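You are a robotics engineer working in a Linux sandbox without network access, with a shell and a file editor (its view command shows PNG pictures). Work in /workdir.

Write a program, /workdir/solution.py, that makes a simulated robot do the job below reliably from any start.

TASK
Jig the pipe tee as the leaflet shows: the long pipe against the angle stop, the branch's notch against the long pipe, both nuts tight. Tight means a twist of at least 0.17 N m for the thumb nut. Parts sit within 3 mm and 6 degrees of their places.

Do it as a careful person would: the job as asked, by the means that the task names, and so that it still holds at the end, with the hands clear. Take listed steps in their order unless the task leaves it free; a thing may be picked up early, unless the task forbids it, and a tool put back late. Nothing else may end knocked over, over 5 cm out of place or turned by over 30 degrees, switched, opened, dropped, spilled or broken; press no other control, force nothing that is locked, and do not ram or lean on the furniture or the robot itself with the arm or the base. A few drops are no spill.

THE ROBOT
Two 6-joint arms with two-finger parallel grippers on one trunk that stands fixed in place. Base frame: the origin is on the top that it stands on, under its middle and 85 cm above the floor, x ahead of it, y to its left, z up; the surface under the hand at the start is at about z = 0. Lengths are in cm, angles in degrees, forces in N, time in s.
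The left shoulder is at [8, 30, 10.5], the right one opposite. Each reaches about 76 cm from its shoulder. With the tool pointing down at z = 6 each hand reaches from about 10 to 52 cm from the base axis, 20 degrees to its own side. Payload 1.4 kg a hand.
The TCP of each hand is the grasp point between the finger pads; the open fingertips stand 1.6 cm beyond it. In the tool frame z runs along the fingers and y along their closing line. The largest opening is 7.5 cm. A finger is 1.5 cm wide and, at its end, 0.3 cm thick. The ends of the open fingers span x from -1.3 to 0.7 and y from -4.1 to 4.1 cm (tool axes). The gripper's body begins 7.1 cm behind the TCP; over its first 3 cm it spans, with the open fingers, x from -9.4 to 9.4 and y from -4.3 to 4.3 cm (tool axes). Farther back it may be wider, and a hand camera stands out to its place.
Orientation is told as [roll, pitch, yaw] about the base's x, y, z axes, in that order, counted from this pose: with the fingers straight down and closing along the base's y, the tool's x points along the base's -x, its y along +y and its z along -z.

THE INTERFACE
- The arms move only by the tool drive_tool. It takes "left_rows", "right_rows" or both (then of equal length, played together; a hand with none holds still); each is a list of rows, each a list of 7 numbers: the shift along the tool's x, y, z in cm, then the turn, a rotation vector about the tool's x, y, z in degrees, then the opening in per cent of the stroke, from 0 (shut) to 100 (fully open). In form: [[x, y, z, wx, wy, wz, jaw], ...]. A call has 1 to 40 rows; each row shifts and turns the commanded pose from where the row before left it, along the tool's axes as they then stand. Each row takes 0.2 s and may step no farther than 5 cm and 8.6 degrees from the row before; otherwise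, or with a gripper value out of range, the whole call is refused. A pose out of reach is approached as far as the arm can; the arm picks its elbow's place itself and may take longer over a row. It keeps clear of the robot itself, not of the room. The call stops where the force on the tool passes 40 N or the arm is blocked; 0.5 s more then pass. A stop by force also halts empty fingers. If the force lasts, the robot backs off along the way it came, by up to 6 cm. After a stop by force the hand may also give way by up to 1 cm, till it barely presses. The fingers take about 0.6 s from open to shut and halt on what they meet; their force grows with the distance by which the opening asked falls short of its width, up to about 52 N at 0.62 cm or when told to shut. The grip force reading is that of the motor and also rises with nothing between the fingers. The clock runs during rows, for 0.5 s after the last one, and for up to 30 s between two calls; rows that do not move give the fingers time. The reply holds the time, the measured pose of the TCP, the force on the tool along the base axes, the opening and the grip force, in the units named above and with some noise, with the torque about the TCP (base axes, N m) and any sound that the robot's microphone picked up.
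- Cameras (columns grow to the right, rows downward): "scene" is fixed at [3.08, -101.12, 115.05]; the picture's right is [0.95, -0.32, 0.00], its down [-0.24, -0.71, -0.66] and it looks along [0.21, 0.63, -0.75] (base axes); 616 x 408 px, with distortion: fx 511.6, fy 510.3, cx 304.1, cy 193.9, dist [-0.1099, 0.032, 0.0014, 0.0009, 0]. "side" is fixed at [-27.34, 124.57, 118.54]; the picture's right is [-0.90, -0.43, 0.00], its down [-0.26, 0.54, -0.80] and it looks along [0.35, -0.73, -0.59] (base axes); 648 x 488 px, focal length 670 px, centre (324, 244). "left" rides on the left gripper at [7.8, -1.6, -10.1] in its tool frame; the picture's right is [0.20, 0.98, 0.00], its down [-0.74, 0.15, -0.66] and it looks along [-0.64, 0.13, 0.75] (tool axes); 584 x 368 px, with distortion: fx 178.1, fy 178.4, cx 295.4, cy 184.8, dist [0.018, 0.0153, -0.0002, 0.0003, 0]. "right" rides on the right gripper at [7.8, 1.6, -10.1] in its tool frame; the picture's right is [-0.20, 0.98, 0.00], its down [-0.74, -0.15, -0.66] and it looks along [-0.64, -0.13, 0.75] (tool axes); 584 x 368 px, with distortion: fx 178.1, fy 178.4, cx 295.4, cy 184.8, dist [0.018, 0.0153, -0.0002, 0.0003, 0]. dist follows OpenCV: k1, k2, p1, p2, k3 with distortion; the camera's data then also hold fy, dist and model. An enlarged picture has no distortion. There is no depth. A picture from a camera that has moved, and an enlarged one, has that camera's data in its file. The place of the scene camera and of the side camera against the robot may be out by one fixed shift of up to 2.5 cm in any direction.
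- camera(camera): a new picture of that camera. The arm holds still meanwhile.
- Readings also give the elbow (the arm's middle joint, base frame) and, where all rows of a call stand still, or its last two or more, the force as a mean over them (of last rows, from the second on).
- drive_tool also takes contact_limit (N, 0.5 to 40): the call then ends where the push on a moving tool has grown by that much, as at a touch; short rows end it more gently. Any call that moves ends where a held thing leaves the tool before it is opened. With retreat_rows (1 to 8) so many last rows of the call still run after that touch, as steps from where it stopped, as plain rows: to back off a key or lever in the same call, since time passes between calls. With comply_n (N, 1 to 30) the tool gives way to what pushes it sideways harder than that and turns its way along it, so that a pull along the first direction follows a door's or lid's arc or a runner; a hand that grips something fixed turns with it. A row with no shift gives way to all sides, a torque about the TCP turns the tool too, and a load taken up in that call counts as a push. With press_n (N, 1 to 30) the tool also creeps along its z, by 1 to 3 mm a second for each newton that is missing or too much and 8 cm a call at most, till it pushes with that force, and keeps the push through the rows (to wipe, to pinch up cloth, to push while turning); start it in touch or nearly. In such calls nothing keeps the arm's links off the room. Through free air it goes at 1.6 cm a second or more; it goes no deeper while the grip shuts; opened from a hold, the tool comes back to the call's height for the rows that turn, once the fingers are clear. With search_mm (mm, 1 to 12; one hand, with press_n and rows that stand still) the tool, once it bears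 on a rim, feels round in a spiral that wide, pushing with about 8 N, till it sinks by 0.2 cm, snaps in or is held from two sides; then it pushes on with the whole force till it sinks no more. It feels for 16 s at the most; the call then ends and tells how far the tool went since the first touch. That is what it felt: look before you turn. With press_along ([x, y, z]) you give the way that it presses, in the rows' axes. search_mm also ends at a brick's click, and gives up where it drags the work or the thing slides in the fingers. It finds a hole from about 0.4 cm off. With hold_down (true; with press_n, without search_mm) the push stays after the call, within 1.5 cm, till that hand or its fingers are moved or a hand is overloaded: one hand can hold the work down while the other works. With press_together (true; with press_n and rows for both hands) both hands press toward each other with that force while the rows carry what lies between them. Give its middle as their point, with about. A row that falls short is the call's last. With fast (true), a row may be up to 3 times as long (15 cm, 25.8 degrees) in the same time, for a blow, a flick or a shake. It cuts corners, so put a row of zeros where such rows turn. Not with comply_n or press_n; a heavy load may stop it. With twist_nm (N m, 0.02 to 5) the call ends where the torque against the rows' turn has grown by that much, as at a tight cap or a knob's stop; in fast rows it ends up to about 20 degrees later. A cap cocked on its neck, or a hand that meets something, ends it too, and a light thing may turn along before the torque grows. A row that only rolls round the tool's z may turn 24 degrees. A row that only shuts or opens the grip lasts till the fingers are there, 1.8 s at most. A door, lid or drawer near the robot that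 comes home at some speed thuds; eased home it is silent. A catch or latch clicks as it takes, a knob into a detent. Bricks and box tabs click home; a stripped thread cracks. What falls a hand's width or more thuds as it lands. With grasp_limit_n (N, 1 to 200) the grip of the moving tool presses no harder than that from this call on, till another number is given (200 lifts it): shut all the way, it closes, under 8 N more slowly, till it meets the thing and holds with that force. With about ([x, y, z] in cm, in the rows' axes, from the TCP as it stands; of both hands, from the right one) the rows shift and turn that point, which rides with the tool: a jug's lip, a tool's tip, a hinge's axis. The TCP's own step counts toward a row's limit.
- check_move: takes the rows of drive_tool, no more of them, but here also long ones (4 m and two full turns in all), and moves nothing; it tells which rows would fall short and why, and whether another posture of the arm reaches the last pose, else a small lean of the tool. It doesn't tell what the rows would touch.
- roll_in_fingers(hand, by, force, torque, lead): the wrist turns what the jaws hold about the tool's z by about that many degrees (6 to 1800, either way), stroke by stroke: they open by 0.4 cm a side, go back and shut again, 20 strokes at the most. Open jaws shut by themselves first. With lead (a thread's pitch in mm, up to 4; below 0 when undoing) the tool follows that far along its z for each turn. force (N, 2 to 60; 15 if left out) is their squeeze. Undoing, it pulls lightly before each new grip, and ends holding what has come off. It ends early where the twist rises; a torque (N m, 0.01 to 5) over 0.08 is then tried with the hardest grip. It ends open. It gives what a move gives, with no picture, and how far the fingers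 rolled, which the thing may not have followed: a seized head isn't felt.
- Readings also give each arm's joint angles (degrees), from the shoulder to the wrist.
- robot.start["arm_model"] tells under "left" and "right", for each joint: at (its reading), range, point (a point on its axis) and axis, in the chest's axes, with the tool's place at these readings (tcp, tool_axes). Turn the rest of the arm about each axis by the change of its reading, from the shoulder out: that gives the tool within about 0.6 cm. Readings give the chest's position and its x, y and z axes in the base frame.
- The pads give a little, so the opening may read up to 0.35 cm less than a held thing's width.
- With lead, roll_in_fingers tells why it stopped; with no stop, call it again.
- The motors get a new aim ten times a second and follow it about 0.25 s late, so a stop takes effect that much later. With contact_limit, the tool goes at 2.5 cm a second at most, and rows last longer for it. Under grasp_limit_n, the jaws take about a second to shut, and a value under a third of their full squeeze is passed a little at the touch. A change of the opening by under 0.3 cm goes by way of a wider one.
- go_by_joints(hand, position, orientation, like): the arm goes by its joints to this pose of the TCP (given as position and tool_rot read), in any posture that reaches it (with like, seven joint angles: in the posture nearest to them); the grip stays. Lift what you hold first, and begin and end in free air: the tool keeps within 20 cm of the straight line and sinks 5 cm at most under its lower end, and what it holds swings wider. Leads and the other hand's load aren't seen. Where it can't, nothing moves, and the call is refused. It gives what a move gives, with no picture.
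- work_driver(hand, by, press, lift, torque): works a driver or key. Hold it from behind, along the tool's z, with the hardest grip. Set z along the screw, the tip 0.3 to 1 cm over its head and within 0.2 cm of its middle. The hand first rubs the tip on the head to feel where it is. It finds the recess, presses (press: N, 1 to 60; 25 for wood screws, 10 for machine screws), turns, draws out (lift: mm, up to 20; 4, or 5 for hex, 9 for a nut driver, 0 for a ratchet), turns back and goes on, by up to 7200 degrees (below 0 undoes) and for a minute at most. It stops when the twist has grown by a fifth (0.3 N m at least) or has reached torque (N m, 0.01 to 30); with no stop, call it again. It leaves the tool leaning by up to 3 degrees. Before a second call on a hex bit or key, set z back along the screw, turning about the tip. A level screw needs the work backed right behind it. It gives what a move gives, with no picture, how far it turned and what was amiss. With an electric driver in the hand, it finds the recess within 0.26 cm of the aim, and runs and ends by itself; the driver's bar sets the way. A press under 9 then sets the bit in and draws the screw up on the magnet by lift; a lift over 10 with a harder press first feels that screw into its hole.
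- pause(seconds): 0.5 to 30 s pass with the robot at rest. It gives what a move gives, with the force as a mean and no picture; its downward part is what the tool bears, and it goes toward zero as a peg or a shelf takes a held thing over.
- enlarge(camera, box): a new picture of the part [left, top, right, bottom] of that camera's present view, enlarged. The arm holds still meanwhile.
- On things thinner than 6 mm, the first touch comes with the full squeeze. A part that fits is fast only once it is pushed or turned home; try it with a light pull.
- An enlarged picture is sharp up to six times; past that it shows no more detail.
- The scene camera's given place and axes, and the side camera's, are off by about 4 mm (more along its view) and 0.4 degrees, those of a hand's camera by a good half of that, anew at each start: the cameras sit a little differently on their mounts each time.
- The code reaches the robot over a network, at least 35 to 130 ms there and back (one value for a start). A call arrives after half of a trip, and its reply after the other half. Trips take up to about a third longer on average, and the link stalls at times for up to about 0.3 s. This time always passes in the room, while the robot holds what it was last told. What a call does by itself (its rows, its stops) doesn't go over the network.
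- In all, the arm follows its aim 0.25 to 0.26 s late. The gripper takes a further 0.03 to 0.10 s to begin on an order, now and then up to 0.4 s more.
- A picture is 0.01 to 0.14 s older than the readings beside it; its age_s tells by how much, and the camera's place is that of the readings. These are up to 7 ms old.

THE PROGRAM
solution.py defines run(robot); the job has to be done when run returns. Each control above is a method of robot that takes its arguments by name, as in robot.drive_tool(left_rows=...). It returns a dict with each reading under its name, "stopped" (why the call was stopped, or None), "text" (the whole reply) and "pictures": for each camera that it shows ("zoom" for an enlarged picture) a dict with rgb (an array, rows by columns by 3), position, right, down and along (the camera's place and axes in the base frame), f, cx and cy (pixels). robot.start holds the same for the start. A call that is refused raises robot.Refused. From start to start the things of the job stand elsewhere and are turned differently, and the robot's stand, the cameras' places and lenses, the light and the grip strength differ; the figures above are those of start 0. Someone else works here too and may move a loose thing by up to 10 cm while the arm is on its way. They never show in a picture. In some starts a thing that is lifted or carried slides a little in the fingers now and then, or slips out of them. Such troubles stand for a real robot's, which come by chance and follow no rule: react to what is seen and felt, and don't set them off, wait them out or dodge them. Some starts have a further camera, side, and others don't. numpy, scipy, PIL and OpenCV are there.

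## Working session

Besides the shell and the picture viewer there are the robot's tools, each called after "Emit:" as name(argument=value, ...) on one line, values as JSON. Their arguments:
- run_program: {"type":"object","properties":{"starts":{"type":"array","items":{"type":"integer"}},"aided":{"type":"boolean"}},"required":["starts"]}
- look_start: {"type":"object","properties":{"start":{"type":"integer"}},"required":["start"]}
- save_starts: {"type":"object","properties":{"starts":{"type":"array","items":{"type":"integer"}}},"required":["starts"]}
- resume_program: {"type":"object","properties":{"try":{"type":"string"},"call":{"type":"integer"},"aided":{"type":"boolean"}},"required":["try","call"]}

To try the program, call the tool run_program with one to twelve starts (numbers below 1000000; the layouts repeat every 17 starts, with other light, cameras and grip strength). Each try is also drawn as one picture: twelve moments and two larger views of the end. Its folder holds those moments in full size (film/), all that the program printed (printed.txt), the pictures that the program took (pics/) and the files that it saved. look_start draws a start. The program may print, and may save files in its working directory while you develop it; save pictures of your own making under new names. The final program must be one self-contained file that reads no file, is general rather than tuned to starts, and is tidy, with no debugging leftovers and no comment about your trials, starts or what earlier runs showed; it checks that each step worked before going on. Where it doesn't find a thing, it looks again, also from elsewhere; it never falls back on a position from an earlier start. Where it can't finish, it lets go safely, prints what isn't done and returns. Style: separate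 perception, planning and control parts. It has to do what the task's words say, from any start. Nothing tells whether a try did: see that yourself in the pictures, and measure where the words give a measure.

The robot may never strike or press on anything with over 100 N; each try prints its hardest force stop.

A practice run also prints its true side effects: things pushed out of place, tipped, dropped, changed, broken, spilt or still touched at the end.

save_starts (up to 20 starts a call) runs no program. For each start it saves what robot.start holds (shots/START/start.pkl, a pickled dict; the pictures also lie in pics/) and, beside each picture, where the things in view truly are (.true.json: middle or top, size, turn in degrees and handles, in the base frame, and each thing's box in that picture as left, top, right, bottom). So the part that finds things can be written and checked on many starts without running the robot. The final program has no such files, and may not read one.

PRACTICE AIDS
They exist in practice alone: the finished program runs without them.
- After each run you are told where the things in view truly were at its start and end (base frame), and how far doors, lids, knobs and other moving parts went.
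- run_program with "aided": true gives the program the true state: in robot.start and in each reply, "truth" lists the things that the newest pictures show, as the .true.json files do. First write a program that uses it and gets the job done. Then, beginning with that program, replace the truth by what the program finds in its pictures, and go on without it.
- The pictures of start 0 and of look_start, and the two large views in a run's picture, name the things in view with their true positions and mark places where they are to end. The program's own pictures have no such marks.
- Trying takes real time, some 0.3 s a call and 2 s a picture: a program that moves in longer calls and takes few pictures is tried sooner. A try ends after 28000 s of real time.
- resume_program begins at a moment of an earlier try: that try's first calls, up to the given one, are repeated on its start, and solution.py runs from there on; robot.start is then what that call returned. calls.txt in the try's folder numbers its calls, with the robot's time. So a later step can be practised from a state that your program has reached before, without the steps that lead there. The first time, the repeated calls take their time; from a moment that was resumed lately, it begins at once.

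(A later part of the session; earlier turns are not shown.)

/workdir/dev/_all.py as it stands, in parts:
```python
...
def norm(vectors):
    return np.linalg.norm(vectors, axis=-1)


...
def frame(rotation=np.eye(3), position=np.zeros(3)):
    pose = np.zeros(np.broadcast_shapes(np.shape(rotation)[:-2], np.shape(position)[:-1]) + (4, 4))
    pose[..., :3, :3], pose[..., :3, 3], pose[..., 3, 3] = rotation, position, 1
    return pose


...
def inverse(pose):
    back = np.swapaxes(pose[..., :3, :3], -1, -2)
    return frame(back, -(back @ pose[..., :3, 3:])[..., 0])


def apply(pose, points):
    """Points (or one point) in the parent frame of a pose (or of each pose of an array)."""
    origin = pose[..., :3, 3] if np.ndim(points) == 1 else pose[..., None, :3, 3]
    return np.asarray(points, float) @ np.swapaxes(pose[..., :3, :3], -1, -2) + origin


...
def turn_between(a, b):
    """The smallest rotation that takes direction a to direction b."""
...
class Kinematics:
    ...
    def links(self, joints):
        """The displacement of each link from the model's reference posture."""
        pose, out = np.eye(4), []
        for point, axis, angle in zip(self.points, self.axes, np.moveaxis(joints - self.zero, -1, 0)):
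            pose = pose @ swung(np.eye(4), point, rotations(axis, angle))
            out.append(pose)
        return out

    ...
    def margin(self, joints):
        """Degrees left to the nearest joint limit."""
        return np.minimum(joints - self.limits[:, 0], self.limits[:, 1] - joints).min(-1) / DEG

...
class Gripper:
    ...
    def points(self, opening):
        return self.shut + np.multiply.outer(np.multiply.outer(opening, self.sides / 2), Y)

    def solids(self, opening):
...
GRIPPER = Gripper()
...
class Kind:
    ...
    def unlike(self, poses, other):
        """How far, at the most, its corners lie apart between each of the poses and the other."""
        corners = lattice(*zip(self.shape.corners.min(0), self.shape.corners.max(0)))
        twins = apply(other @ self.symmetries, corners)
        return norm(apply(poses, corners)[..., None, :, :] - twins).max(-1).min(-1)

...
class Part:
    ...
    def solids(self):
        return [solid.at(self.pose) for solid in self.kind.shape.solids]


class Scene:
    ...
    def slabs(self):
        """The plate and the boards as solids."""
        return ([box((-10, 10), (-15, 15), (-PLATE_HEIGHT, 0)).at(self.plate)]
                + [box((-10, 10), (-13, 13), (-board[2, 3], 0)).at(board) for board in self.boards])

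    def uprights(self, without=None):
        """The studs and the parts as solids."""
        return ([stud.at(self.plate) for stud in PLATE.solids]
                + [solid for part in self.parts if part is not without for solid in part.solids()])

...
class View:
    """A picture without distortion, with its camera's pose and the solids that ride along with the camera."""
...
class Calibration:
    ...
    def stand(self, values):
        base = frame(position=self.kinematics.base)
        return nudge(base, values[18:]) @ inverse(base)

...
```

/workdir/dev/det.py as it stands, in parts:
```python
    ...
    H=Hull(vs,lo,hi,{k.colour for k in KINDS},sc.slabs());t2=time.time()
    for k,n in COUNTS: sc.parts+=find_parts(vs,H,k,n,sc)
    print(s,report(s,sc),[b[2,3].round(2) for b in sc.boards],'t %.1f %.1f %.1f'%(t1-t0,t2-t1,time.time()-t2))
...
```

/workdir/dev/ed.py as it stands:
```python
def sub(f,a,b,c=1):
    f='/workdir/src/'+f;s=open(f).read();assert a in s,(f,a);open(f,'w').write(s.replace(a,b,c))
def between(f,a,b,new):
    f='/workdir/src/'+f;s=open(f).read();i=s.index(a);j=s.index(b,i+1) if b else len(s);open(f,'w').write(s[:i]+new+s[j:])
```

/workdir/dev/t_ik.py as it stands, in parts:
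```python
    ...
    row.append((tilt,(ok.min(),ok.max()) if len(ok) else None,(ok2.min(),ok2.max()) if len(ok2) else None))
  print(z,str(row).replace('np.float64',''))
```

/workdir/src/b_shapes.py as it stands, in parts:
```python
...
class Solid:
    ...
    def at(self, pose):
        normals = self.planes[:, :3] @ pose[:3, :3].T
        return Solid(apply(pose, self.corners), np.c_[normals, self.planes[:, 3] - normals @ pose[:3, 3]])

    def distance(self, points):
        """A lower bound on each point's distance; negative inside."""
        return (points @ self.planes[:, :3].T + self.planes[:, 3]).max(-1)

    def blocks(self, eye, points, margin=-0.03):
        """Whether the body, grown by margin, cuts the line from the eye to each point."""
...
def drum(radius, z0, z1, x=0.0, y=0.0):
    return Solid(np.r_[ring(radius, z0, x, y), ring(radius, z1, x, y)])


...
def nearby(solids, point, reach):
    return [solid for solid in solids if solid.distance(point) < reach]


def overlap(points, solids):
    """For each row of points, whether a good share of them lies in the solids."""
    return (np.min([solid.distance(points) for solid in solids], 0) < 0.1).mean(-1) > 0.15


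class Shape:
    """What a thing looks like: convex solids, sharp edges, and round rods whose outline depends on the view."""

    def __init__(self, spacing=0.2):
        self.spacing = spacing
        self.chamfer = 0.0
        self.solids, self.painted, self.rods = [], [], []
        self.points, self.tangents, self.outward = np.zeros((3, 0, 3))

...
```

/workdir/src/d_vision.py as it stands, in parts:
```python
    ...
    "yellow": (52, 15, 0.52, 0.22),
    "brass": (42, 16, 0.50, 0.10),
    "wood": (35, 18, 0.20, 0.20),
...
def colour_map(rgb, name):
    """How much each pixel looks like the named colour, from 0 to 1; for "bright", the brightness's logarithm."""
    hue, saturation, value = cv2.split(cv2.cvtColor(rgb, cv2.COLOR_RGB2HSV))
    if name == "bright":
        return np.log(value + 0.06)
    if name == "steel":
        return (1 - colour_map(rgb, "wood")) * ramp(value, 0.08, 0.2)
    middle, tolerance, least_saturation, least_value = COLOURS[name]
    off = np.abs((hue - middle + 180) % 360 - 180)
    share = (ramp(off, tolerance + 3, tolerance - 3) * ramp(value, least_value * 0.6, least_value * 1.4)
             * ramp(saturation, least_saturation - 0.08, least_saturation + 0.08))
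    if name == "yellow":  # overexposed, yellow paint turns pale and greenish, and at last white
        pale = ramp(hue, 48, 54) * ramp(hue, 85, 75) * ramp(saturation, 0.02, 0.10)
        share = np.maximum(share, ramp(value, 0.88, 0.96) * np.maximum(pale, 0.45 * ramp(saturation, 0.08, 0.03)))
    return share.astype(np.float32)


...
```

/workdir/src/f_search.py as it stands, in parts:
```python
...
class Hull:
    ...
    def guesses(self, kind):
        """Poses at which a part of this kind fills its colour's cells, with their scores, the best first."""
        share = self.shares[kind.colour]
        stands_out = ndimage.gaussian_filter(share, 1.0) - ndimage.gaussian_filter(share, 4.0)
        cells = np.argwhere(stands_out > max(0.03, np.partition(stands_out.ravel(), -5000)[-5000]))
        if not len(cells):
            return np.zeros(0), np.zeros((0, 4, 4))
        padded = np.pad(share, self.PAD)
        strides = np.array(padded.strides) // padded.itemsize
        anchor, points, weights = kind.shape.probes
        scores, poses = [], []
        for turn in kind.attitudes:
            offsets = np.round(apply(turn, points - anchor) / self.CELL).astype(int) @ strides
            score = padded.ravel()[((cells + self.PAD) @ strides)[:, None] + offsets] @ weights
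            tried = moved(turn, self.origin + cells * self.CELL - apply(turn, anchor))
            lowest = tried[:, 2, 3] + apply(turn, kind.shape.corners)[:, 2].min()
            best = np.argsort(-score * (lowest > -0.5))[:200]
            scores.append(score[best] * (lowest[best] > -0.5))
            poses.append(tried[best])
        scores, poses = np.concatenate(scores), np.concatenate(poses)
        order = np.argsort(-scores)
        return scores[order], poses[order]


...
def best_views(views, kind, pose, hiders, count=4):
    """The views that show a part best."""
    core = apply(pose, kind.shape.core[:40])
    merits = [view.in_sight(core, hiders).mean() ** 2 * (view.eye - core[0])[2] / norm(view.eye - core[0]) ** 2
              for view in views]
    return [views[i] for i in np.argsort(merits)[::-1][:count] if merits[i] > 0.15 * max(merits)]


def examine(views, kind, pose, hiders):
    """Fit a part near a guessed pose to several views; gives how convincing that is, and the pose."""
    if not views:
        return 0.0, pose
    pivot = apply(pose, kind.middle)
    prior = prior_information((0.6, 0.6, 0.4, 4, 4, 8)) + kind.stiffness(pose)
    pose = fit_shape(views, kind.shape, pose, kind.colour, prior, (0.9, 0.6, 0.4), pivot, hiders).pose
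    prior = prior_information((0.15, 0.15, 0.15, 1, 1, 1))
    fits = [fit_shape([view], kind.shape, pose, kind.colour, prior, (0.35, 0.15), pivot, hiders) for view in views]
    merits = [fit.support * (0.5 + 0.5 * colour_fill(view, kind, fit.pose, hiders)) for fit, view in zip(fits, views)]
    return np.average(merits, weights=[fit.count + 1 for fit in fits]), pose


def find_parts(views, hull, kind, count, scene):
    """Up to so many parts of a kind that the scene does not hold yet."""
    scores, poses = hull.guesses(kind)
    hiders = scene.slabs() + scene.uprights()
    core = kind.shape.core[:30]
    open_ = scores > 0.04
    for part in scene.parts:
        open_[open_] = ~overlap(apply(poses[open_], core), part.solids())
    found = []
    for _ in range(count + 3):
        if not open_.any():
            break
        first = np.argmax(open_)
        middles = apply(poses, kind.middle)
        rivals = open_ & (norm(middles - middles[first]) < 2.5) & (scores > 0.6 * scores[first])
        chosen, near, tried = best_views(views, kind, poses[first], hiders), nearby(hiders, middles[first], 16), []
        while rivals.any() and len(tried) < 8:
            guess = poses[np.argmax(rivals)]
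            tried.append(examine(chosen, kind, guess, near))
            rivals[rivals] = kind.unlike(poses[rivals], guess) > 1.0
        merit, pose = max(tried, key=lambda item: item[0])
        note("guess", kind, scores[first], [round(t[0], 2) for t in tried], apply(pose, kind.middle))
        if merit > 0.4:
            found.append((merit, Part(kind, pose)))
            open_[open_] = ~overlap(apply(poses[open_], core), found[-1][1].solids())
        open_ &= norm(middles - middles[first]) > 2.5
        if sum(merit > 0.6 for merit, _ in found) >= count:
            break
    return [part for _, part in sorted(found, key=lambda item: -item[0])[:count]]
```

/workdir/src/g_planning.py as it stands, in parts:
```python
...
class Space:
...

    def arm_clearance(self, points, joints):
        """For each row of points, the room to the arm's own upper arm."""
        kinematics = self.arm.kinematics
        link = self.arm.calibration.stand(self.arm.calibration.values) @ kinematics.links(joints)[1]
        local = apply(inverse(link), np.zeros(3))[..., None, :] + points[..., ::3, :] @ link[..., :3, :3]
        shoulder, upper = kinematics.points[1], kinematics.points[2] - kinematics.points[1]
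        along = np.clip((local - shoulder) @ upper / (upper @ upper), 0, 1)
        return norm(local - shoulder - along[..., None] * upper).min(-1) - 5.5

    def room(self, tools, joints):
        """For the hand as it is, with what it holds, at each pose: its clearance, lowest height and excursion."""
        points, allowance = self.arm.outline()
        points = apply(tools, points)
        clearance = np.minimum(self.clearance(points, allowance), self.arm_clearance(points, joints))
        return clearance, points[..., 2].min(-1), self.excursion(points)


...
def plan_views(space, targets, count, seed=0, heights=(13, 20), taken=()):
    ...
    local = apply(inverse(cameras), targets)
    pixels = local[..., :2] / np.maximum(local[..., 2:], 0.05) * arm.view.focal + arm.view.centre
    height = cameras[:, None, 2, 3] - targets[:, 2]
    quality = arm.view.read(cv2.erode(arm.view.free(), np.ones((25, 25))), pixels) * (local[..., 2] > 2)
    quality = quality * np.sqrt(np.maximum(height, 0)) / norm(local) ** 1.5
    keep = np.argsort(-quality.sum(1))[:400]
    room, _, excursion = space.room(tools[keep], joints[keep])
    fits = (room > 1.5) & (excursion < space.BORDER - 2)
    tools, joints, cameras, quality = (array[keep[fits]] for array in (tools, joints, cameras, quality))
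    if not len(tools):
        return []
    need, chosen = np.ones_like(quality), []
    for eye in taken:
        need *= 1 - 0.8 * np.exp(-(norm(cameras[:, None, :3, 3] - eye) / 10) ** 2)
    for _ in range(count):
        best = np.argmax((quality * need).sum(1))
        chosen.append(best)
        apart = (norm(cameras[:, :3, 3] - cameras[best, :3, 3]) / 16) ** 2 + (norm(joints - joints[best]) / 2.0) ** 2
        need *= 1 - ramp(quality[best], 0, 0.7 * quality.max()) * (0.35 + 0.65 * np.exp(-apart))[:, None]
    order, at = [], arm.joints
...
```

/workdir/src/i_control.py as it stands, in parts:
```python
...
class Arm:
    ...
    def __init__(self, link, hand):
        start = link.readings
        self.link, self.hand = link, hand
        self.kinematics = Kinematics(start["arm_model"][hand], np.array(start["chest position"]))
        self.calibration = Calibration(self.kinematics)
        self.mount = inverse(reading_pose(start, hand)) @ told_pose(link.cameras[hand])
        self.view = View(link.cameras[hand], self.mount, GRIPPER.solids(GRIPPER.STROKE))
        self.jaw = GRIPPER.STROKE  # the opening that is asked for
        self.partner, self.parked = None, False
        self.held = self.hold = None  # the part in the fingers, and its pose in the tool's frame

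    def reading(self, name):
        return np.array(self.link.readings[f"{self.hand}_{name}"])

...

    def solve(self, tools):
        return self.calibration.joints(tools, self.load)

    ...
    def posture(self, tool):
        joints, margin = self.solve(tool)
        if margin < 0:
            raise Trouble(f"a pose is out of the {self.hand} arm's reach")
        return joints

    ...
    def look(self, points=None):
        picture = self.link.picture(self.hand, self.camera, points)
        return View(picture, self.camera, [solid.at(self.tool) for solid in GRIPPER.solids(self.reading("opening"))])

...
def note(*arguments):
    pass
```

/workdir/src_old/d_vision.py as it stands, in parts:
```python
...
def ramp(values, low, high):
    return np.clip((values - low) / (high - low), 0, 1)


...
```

View /workdir/dev/a.png

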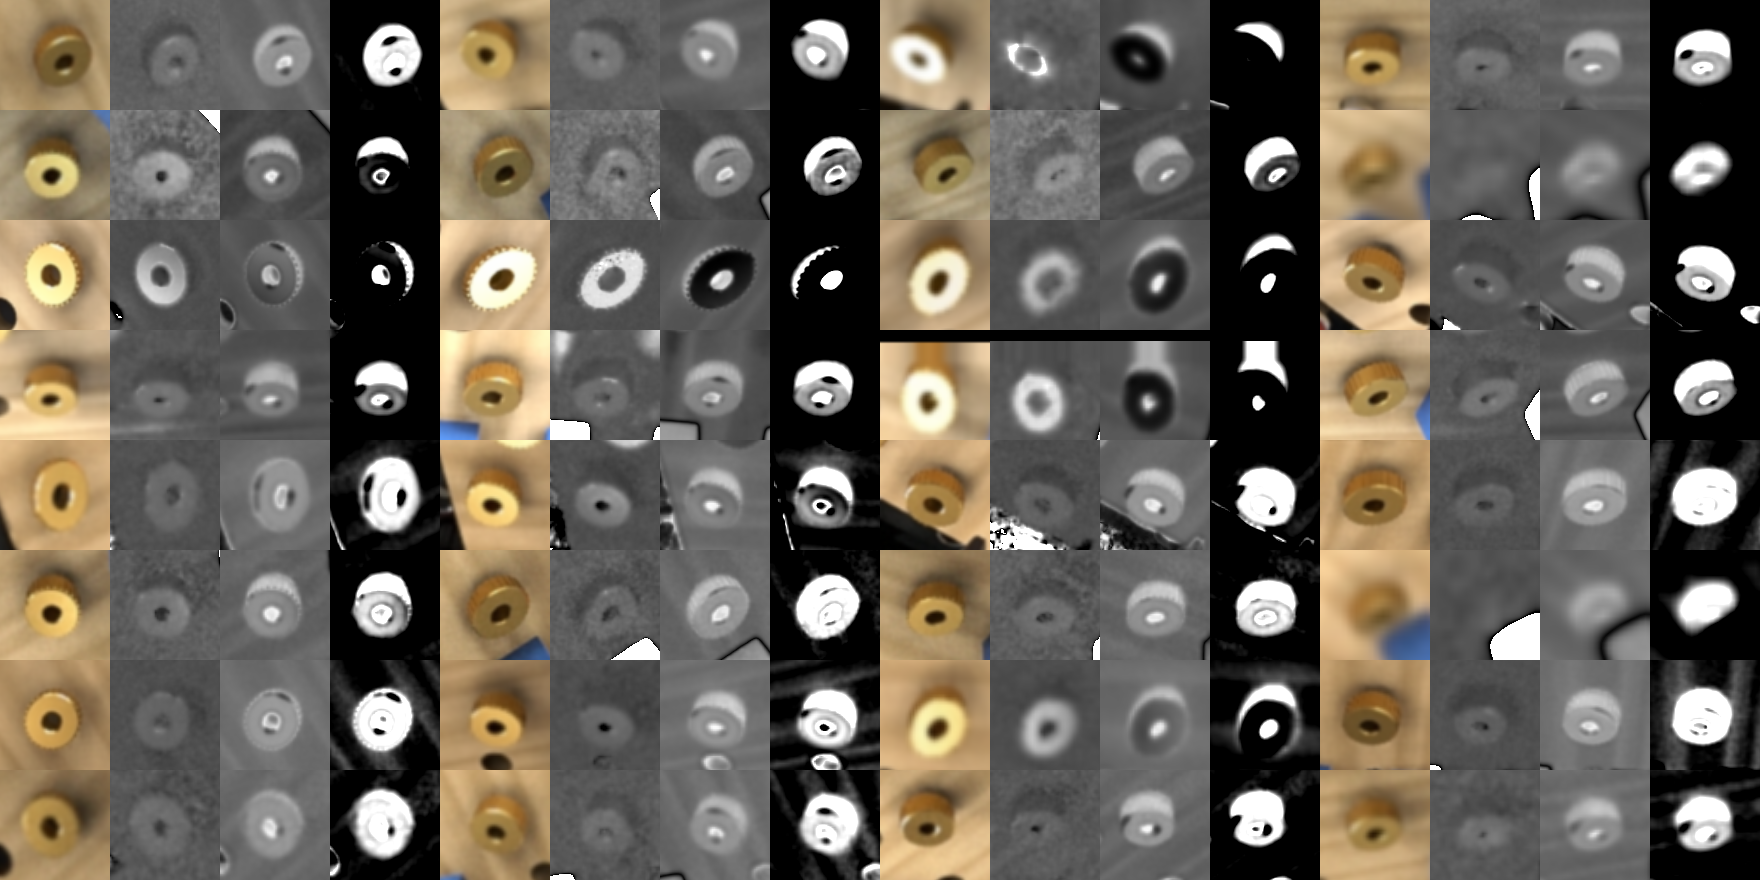

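```bash
cd /workdir && python - <<'E'
import sys;sys.path.insert(0,'/workdir/dev')
from ed import *
sub('d_vision.py','''    "brass": (42, 16, 0.50, 0.10),''','''    "brass": (42, 17, 0.36, 0.10),''')
between('d_vision.py','    if name == "yellow":','    return share.astype','''    if name == "brass":  # it is like wood, but stronger or yellower
        wood = (off < 15) & (saturation > 0.25) & (saturation < 0.48) & (value > 0.3) & (value < 0.95)
        if wood.mean() > 0.05:
            share *= np.maximum(ramp(saturation - np.median(saturation[wood]), 0.05, 0.11),
                                ramp(hue - np.median(hue[wood]), 3, 6))
    if name in ("yellow", "brass"):  # overexposed, these turn pale and greenish, and at last white
        pale = ramp(hue, 43, 48) * ramp(hue, 85, 75) * ramp(saturation, 0.02, 0.10)
        share = np.maximum(share, ramp(value, 0.88, 0.96) * np.maximum(pale, 0.45 * ramp(saturation, 0.08, 0.03)))
''')
sub('b_shapes.py','''whether a good share of them lies in the solids."""
    return (np.min([solid.distance(points) for solid in solids], 0) < 0.1).mean(-1) > 0.15''','''whether a good share of them lies in the solids or close by."""
    return (np.min([solid.distance(points) for solid in solids], 0) < 0.5).mean(-1) > 0.15''')
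E
python dev/det.py -v 29 28 26 | grep -v "vee\b\|stop\|pin\|long\|branch" | sed 's/np.float64//g; s/\(\.[0-9][0-9]\)[0-9]*/\1/g'
```

```text
   guess bridge clamp 0.60 [(0.69), (0.53), (0.69), (0.53), (0.53), (0.69), (0.38), (0.7)] [ 33.61 -26.66   1.01]
   guess thumb nut 0.78 [(0.38), (0.35), (0.31), (0.65), (0.35), (0.25), (0.31), (0.32)] [18.34 18.6   2.81]
   guess thumb nut 0.62 [(0.26), (0.28), (0.29), (0.33), (0.28), (0.37), (0.25), (0.64)] [25.64 17.44  2.8 ]
   orient [(0.72), (0.29)]
   guess bridge clamp 0.55 [(0.57), (0.56), (0.73), (0.73), (0.37), (0.56), (0.42), (0.33)] [ 39.12 -28.42   0.8 ]
   guess thumb nut 0.76 [(0.28), (0.34), (0.35), (0.35), (0.36), (0.61), (0.32), (0.37)] [21.17 19.33  3.13]
   guess thumb nut 0.65 [(0.39), (0.42), (0.47), (0.41), (0.46), (0.61), (0.41), (0.66)] [26.86 19.29  3.14]
   orient [(0.64), (0.26)]
   guess bridge clamp 0.34 [(0.43), (0.43), (0.43), (0.24), (0.39), (0.43), (0.14), (0.43)] [ 20.8  -33.26   1.7 ]
   guess bridge clamp 0.26 [(0.08), (0.12), (0.12), (0.23), (0.13), (0.23), (0.11), (0.16)] [ 21.93 -32.9    3.38]
   guess bridge clamp 0.23 [(0.08), (0.1), (0.07), (0.12), (0.07), (0.08), (0.1), (0.07)] [ 17.35 -36.14   7.8 ]
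   guess bridge clamp 0.22 [(0.06), (0.06), (0.07), (0.11), (0.06), (0.07), (0.06), (0.11)] [ 17.58 -35.91   7.36]
   guess thumb nut 0.74 [(0.27), (0.3), (0.28), (0.46), (0.29), (0.27), (0.29), (0.29)] [20.23 22.11  3.07]
   guess thumb nut 0.57 [(0.31), (0.52), (0.33), (0.37), (0.3), (0.47), (0.31), (0.35)] [27.1  23.53  2.93]
   guess thumb nut 0.55 [(0.18), (0.21), (0.15), (0.15), (0.17), (0.18), (0.15), (0.14)] [ 12.63 -26.68   9.74]
   guess thumb nut 0.32 [(0.11), (0.14), (0.08), (0.07), (0.08), (0.08), (0.08)] [ 16.52 -37.31  10.09]
```

```bash
cd /workdir && python - <<'E'
import sys;sys.path.insert(0,'/workdir/dev')
from ed import *
between('f_search.py','            best = np.argsort(-score * (lowest','        scores, poses = np.concatenate','''            score *= (lowest > -0.5) * (1 - 0.6 * ramp(lowest, 3.5, 7))
            best = np.argsort(-score)[:200]
            scores.append(score[best])
            poses.append(tried[best])
''')
between('f_search.py','        while rivals.any() and len(tried) < 8:','        merit, pose = max(','''        for rest in kind.rests:
            alike = rivals & (poses[:, 2, :3] @ rest[2, :3] > 0.999)
            for _ in range(3):
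                if alike.any():
                    guess = poses[np.argmax(alike)]
                    tried.append(examine(chosen, kind, guess, near))
                    for pose in (guess, tried[-1][1]):
                        alike[alike] = kind.unlike(poses[alike], pose) > 1.3
''')
sub('f_search.py','(scores > 0.6 * scores[first])','(scores > 0.7 * scores[first])')
E
python dev/det.py 28 29 30 31 | sed 's/np.float64//g' & python dev/det.py 32 1 4 | sed 's/np.float64//g'; wait;  python dev/det.py -v 26 | sed 's/np.float64//g; s/\(\.[0-9][0-9]\)[0-9]*/\1/g'
```

```text
32 11 angle(-0.0 0.0 0.0) vee(-0.1 -0.0 -0.0) vee(-0.1 -0.1 0.0) vee(-0.1 -0.0 -0.0) locking(-0.0 -0.0 0.1) locking(0.1 0.0 0.0) bridge(0.0 0.1 0.1) thumb(-0.0 0.0 -0.1) thumb(-0.1 -0.0 0.0) long(-0.1 0.1 -0.0) branch(-0.1 0.1 0.0) [(2.1), (1.54)] t 2.1 3.4 23.3
1 11 angle(0.1 0.1 -0.1) vee(0.3 0.1 -0.1) vee(0.3 0.1 -0.1) vee(0.2 0.1 -0.0) locking(0.0 0.0 0.0) locking(0.1 0.0 -0.0) bridge(-0.5 -0.1 -0.2) thumb(0.1 0.1 -0.1) thumb(0.1 0.1 -0.1) long(-0.3 0.1 -0.1) branch!!(4.6 42.7 -0.6) [(2.06), (1.61)] t 2.0 3.8 30.9
4 11 angle(-0.1 -0.1 -0.0) vee(-0.2 -0.0 -0.2) vee(0.0 -0.0 -0.0) vee(-0.2 -0.0 -0.1) locking(0.0 -0.1 0.1) locking(0.1 -0.0 -0.1) bridge(0.0 -0.1 0.0) thumb(-0.2 -0.0 -0.2) thumb(-0.1 0.0 -0.1) long(0.0 -0.1 -0.0) branch(-0.1 -0.2 0.0) [(2.1), (1.52)] t 1.9 3.4 25.6
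28 11 angle(-0.1 0.1 0.3) vee(-0.2 -0.0 0.2) vee(-0.2 -0.1 0.2) vee(-0.1 -0.0 0.3) locking(-0.2 0.2 0.4) locking(-0.2 -0.0 0.3) bridge(0.1 -0.1 -0.2) thumb(-0.3 0.0 0.2) thumb(-0.1 0.1 0.2) long(0.0 -0.1 0.1) branch!!(1.6 26.2 -0.8) [(2.15), (1.97)] t 2.1 3.5 20.4
29 11 angle(-0.1 -0.1 -0.1) vee(0.1 -0.0 -0.2) vee(-0.1 0.1 -0.0) vee(-0.1 0.1 -0.0) locking(-0.0 -0.0 -0.0) locking(0.1 -0.1 0.0) bridge(0.0 -0.1 -0.1) thumb(-0.1 0.1 -0.1) thumb(-0.1 0.0 -0.1) long(0.1 -0.0 -0.1) branch(-0.0 -0.1 0.0) [(2.09), (1.56)] t 2.9 3.9 27.2
30 11 angle(0.1 -0.1 0.0) vee(0.1 -0.2 0.0) vee(0.1 -0.3 0.1) vee(-0.0 -0.4 0.6) locking(0.1 0.0 0.1) locking(0.1 -0.1 0.0) bridge(0.1 -0.0 0.3) thumb(0.1 -0.1 0.0) thumb(0.0 -0.1 0.1) long(0.2 -0.1 0.2) branch(0.0 -0.1 0.3) [(2.12), (1.55)] t 2.6 4.1 23.8
31 10 angle(0.1 -0.0 -0.0) vee(0.0 -0.1 -0.1) vee(-0.0 -0.0 0.1) vee(0.0 0.0 0.0) locking(0.0 0.1 -0.1) locking(0.1 -0.1 0.1) thumb(0.1 -0.0 -0.0) thumb(0.0 -0.0 -0.0) long!!(11.8 22.2 -1.0) branch!!(0.4 9.7 0.0) [(2.09), (1.58)] t 1.3 3.0 22.6
   guess angle stop 0.49 [(0.57), (0.13), (0.1), (0.36), (0.11), (0.18), (0.14), (0.16), (0.14), (0.16), (0.14), (0.12), (0.2), (0.18), (0.2)] [18.82 32.38  4.64]
   guess angle stop 0.35 [(0.06), (0.07), (0.1), (0.09), (0.09), (0.06)] [17.81 33.21  6.12]
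   guess angle stop 0.29 [(0.05), (0.07), (0.1), (0.07), (0.07), (0.06), (0.05)] [20.5  33.28  4.11]
   guess angle stop 0.25 [(0.09)] [20.32 32.82  3.42]
   guess vee block 0.67 [(0.59), (0.6), (0.6), (0.43), (0.33), (0.44), (0.38), (0.37), (0.38)] [36.8  34.33  3.11]
   guess vee block 0.50 [(0.61), (0.61), (0.41), (0.48), (0.48), (0.54), (0.18), (0.18), (0.2), (0.51), (0.36), (0.51)] [39.82 43.27  2.11]
   guess vee block 0.42 [(0.12), (0.16), (0.11), (0.24), (0.25), (0.17), (0.1), (0.13), (0.11), (0.1), (0.24), (0.18)] [20.86 39.89  3.72]
   guess vee block 0.40 [(0.11), (0.13), (0.17), (0.12), (0.12), (0.11), (0.1), (0.12), (0.12), (0.11)] [19.49 40.46  3.9 ]
   guess vee block 0.39 [(0.64), (0.48), (0.45), (0.53), (0.29), (0.15), (0.31)] [39.55 43.    2.35]
   guess vee block 0.36 [(0.24)] [40.6  44.76  2.16]
   guess locking pin 0.64 [(0.6), (0.28), (0.24), (0.24), (0.47)] [31.85 23.3   3.54]
   guess locking pin 0.55 [(0.61), (0.61), (0.35), (0.43), (0.4), (0.49), (0.49)] [30.4  42.31  2.84]
   guess bridge clamp 0.34 [(0.43), (0.19), (0.23), (0.43), (0.24), (0.39), (0.19), (0.22), (0.19), (0.14), (0.13), (0.14), (0.1), (0.18), (0.09)] [ 20.8  -33.25   1.7 ]
   guess bridge clamp 0.26 [(0.21), (0.11), (0.13), (0.08), (0.12), (0.23)] [ 21.93 -32.9    3.38]
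   guess bridge clamp 0.22 [(0.06), (0.06), (0.07)] [ 16.55 -36.41   7.69]
   guess bridge clamp 0.20 [(0.08), (0.05), (0.1), (0.1), (0.07)] [ 23.13 -32.44   5.81]
   guess thumb nut 0.74 [(0.46), (0.4), (0.27), (0.3), (0.29)] [20.23 22.11  3.07]
   guess thumb nut 0.57 [(0.52), (0.47), (0.31), (0.33), (0.3)] [27.1  23.53  2.93]
   guess long pipe 0.62 [(0.61), (0.51), (0.61)] [ 35.32 -27.1    3.22]
   guess branch pipe 0.58 [(0.55), (0.52), (0.43), (0.44), (0.48), (0.5), (0.48), (0.46), (0.48), (0.5), (0.51), (0.47)] [ 39.64 -37.45   3.18]
   guess branch pipe 0.45 [(0.18), (0.09), (0.18), (0.15), (0.09), (0.13), (0.12), (0.2), (0.07), (0.17), (0.2), (0.16)] [ 28.59 -10.81   5.32]
   guess branch pipe 0.45 [(0.19), (0.12), (0.08), (0.12), (0.18), (0.09), (0.13), (0.21), (0.1), (0.14), (0.15), (0.14)] [37.16 10.41  2.94]
   guess branch pipe 0.44 [(0.54), (0.1), (0.58), (0.58), (0.55), (0.52), (0.11), (0.56), (0.55), (0.1), (0.56), (0.12)] [41.69  9.47  2.32]
26 11 angle(-0.1 -0.2 0.2) vee(-0.6 -0.2 0.2) vee(-0.3 0.1 0.0) vee(-0.4 0.0 0.1) locking(-0.1 -0.0 0.0) locking(-0.3 -0.1 0.3) bridge(0.1 -0.1 -0.1) thumb(-0.3 -0.0 0.0) thumb(-0.1 -0.1 0.2) long(0.1 -0.1 -0.1) branch!!(2.1 46.8 -1.0) [(2.13), (1.52)] t 1.7 4.7 32.4
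```

View /workdir/dev/a.png

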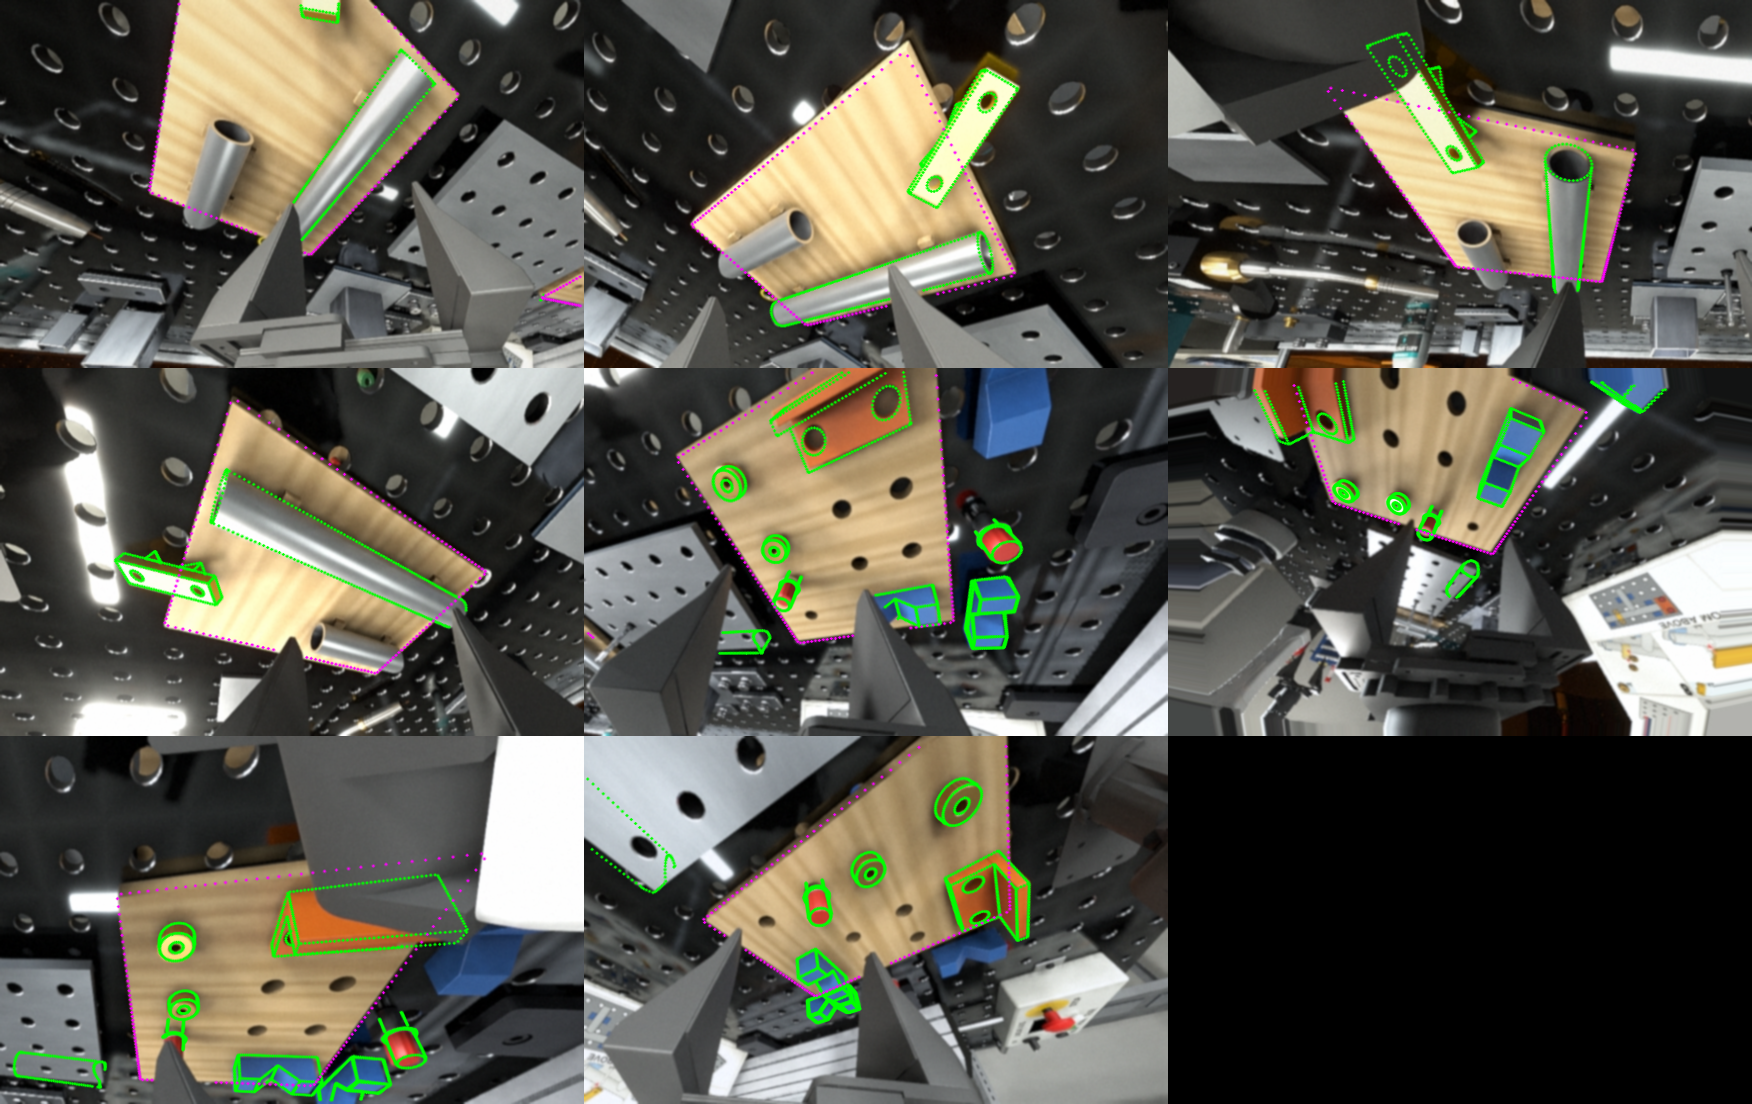

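```bash
cd /workdir && python - <<'E'
import sys;sys.path.insert(0,'/workdir/dev')
from ed import *
between('b_shapes.py','def overlap(','class Shape:','''def overlap(points, solids, margin):
    """For each row of points, whether a good share of them lies in the solids grown by a margin."""
    if not solids:
        return np.zeros(points.shape[:-2], bool)
    return (np.min([solid.distance(points) for solid in solids], 0) < margin).mean(-1) > 0.15


''')
between('f_search.py','def find_parts(',None,'''def find_parts(views, hull, kind, count, scene):
    """Up to so many parts of a kind that the scene does not hold yet, and the places of doubtful ones."""
    scores, poses = hull.guesses(kind)
    middles, found, doubtful = apply(poses, kind.middle), [], []

    def vacant(poses):
        core = apply(poses, kind.shape.core[:30])
        taken = [solid for part in scene.parts + [part for _, part in found] for solid in part.solids()]
        return ~overlap(core, scene.slabs(), -0.4) & ~overlap(core, taken, 0.4)

    left = scores > 0.06
    for _ in range(count + 3):
        left[left] = vacant(poses[left])
        if not left.any() or sum(merit > 0.6 for merit, _ in found) >= count:
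            break
        first = np.argmax(left)
        near = norm(middles - middles[first]) < 2.5
        hiders = nearby(scene.slabs() + scene.uprights(), middles[first], 16)
        chosen, tried = best_views(views, kind, poses[first], hiders), []
        for rest in kind.rests:
            rivals = left & near & (scores > 0.7 * scores[first]) & (poses[:, 2, :3] @ rest[2, :3] > 0.999)
            for _ in range(3):
                if rivals.any():
                    guess = poses[np.argmax(rivals)]
                    merit, pose = examine(chosen, kind, guess, hiders)
                    tried.append((merit * vacant(pose), pose))
                    rivals[rivals] = np.minimum(*(kind.unlike(poses[rivals], one) for one in (guess, pose))) > 1.3
        merit, pose = max(tried, key=lambda item: item[0])
        note("guess", kind, scores[first], [round(t[0], 2) for t in tried], apply(pose, kind.middle))
        if merit > 0.42:
            found.append((merit, Part(kind, pose)))
        else:
            doubtful.append(middles[first])
        left &= ~near
    return [part for _, part in sorted(found, key=lambda item: -item[0])[:count]], doubtful
''')
sub('f_search.py','''    return np.average(merits, weights=[fit.count + 1 for fit in fits]), pose''','''    counts = np.array([fit.count for fit in fits])
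    return counts @ merits / max(counts.sum(), 0.6 * len(kind.shape.points)), pose''')
sub('i_control.py','''        return View(picture, self.camera, [solid.at(self.tool) for solid in GRIPPER.solids(self.reading("opening"))])''','''        hand = [solid.at(self.tool) for solid in GRIPPER.solids(self.reading("opening"))]
        return View(picture, self.camera, hand + [self.kinematics.upper_arm.at(self.shoulder(self.joints))])''')
sub('i_control.py','''    def solve(self, tools):''','''    def shoulder(self, joints):
        """The displacement of the upper arm from the model's reference posture."""
        calibration = self.calibration
        return calibration.stand(calibration.values) @ self.kinematics.links(joints + calibration.values[:6])[1]

    def solve(self, tools):''')
between('g_planning.py','    def arm_clearance(','    def room(','''    def arm_clearance(self, points, joints):
        """For each row of points, the room to the arm's own upper arm."""
        link = inverse(self.arm.shoulder(joints))
        local = points[..., ::3, :] @ np.swapaxes(link[..., :3, :3], -1, -2) + link[..., None, :3, 3]
        return self.arm.upper_arm.distance(local).min(-1) - 1.0

''')
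sub('i_control.py','self.kinematics.upper_arm.at','self.upper_arm.at')
sub('i_control.py','''        self.jaw = GRIPPER.STROKE''','''        shoulder, elbow = self.kinematics.points[1:3]
        self.upper_arm = drum(4.5, -4, norm(elbow - shoulder) + 4).at(frame(turn_between(Z, elbow - shoulder), shoulder))
        self.jaw = GRIPPER.STROKE''')
sub('g_planning.py','''    tools, joints, cameras, quality = (array[keep[fits]] for array in (tools, joints, cameras, quality))
    if not len(tools):
        return []
''','''    joints, cameras, quality = (array[keep[fits]] for array in (joints, cameras, quality))
    if not len(joints):
        return []
    for row, link, camera in zip(quality, inverse(arm.shoulder(joints)), cameras):
        row *= ~arm.upper_arm.blocks(apply(link, camera[:3, 3]), apply(link, targets), 0.5)
''')
E
sed -i 's/sc.parts+=find_parts(vs,H,k,n,sc)/sc.parts+=find_parts(vs,H,k,n,sc)[0]/' dev/det.py
python dev/det.py 28 1 26 | sed 's/np.float64//g' &  python dev/det.py -v 31 | sed 's/np.float64//g; s/\(\.[0-9][0-9]\)[0-9]*/\1/g' | tail -14; cp dev/a.png dev/b.png; wait
```

```text
   guess thumb nut 0.74 [(0.59), (0.53), (0.32), (0.33), (0.4)] [26.37 26.97  2.86]
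   guess thumb nut 0.69 [(0.63), (0.57), (0.34), (0.39), (0.41)] [22.04 28.43  2.87]
   guess thumb nut 0.50 [(0.19), (0.11), (0.21), (0.08), (0.21), (0.17), (0.23)] [ 35.12 -36.88   1.17]
   guess thumb nut 0.45 [(0.1), (0.17), (0.16), (0.07), (0.17), (0.17), (0.1), (0.08), (0.16)] [ 29.36 -37.46   0.19]
   guess thumb nut 0.39 [(0.16), (0.19), (0.21)] [ 28.51 -36.93   1.4 ]
   guess long pipe 0.63 [(0.46), (0.37), (0.38)] [ 29.58 -20.69   3.36]
   guess long pipe 0.39 [(0.07), (0.06), (0.06)] [31.49 16.44  4.7 ]
   guess long pipe 0.39 [(0.24), (0.0), (0.23)] [22.86  0.73  4.46]
   guess long pipe 0.38 [(0.0), (0.0), (0.0)] [40.48  0.69  3.26]
   guess branch pipe 0.63 [(0.44), (0.39), (0.44), (0.36), (0.37), (0.37), (0.35), (0.35), (0.36), (0.39), (0.39), (0.36)] [ 35.81 -30.08   2.9 ]
   guess branch pipe 0.45 [(0.0), (0.11), (0.0), (0.1), (0.18), (0.11), (0.0), (0.07), (0.09), (0.07), (0.12), (0.09)] [26.98 -7.43  4.76]
   guess branch pipe 0.43 [(0.13), (0.08), (0.12), (0.16), (0.11), (0.0), (0.0), (0.13), (0.0), (0.16), (0.08), (0.05)] [36.54 13.06  3.83]
   guess branch pipe 0.43 [(0.13), (0.1), (0.0), (0.15), (0.12), (0.0), (0.09), (0.13), (0.1), (0.1), (0.09), (0.13)] [39.88 14.75  3.55]
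31 10 angle(0.1 -0.0 -0.0) vee(0.0 -0.1 -0.1) vee(-0.0 -0.0 0.1) vee(0.0 0.0 0.0) locking(0.0 0.1 -0.1) locking(0.1 -0.1 0.1) thumb(0.1 -0.0 -0.0) thumb(0.0 -0.0 -0.0) long(-0.0 0.2 0.1) branch(0.0 0.1 -0.4) [(2.09), (1.58)] t 2.2 4.8 44.9
28 10 angle(-0.1 0.1 0.3) vee(-0.2 -0.0 0.2) vee(-0.2 -0.1 0.2) vee(-0.1 -0.0 0.3) locking(-0.2 0.2 0.4) locking(-0.2 -0.0 0.3) thumb(-0.3 0.0 0.2) thumb(-0.1 0.1 0.2) long(0.0 -0.1 0.1) branch(0.0 0.1 0.1) [(2.15), (1.97)] t 3.3 5.3 41.0
1 10 angle(0.1 0.1 -0.1) vee(0.3 0.1 -0.1) vee(0.2 0.1 -0.0) vee(0.2 0.1 -0.0) locking(0.0 0.0 0.0) locking(0.1 0.0 -0.0) bridge(-0.5 -0.1 -0.2) thumb(0.1 0.1 -0.1) thumb(0.1 0.1 -0.1) branch!!(-1.8 9.4 -0.2) [(2.06), (1.61)] t 2.2 4.9 43.5
26 10 angle(-0.1 -0.2 0.2) vee(-0.3 0.1 0.0) vee(-0.4 0.0 0.1) locking(-0.1 -0.0 0.0) locking(-0.3 -0.1 0.3) bridge(0.1 -0.1 -0.1) thumb(-0.3 -0.0 0.0) thumb(-0.1 -0.1 0.2) long(0.1 -0.1 -0.1) branch(0.2 -0.2 -0.1) [(2.13), (1.52)] t 1.3 3.4 31.0
```

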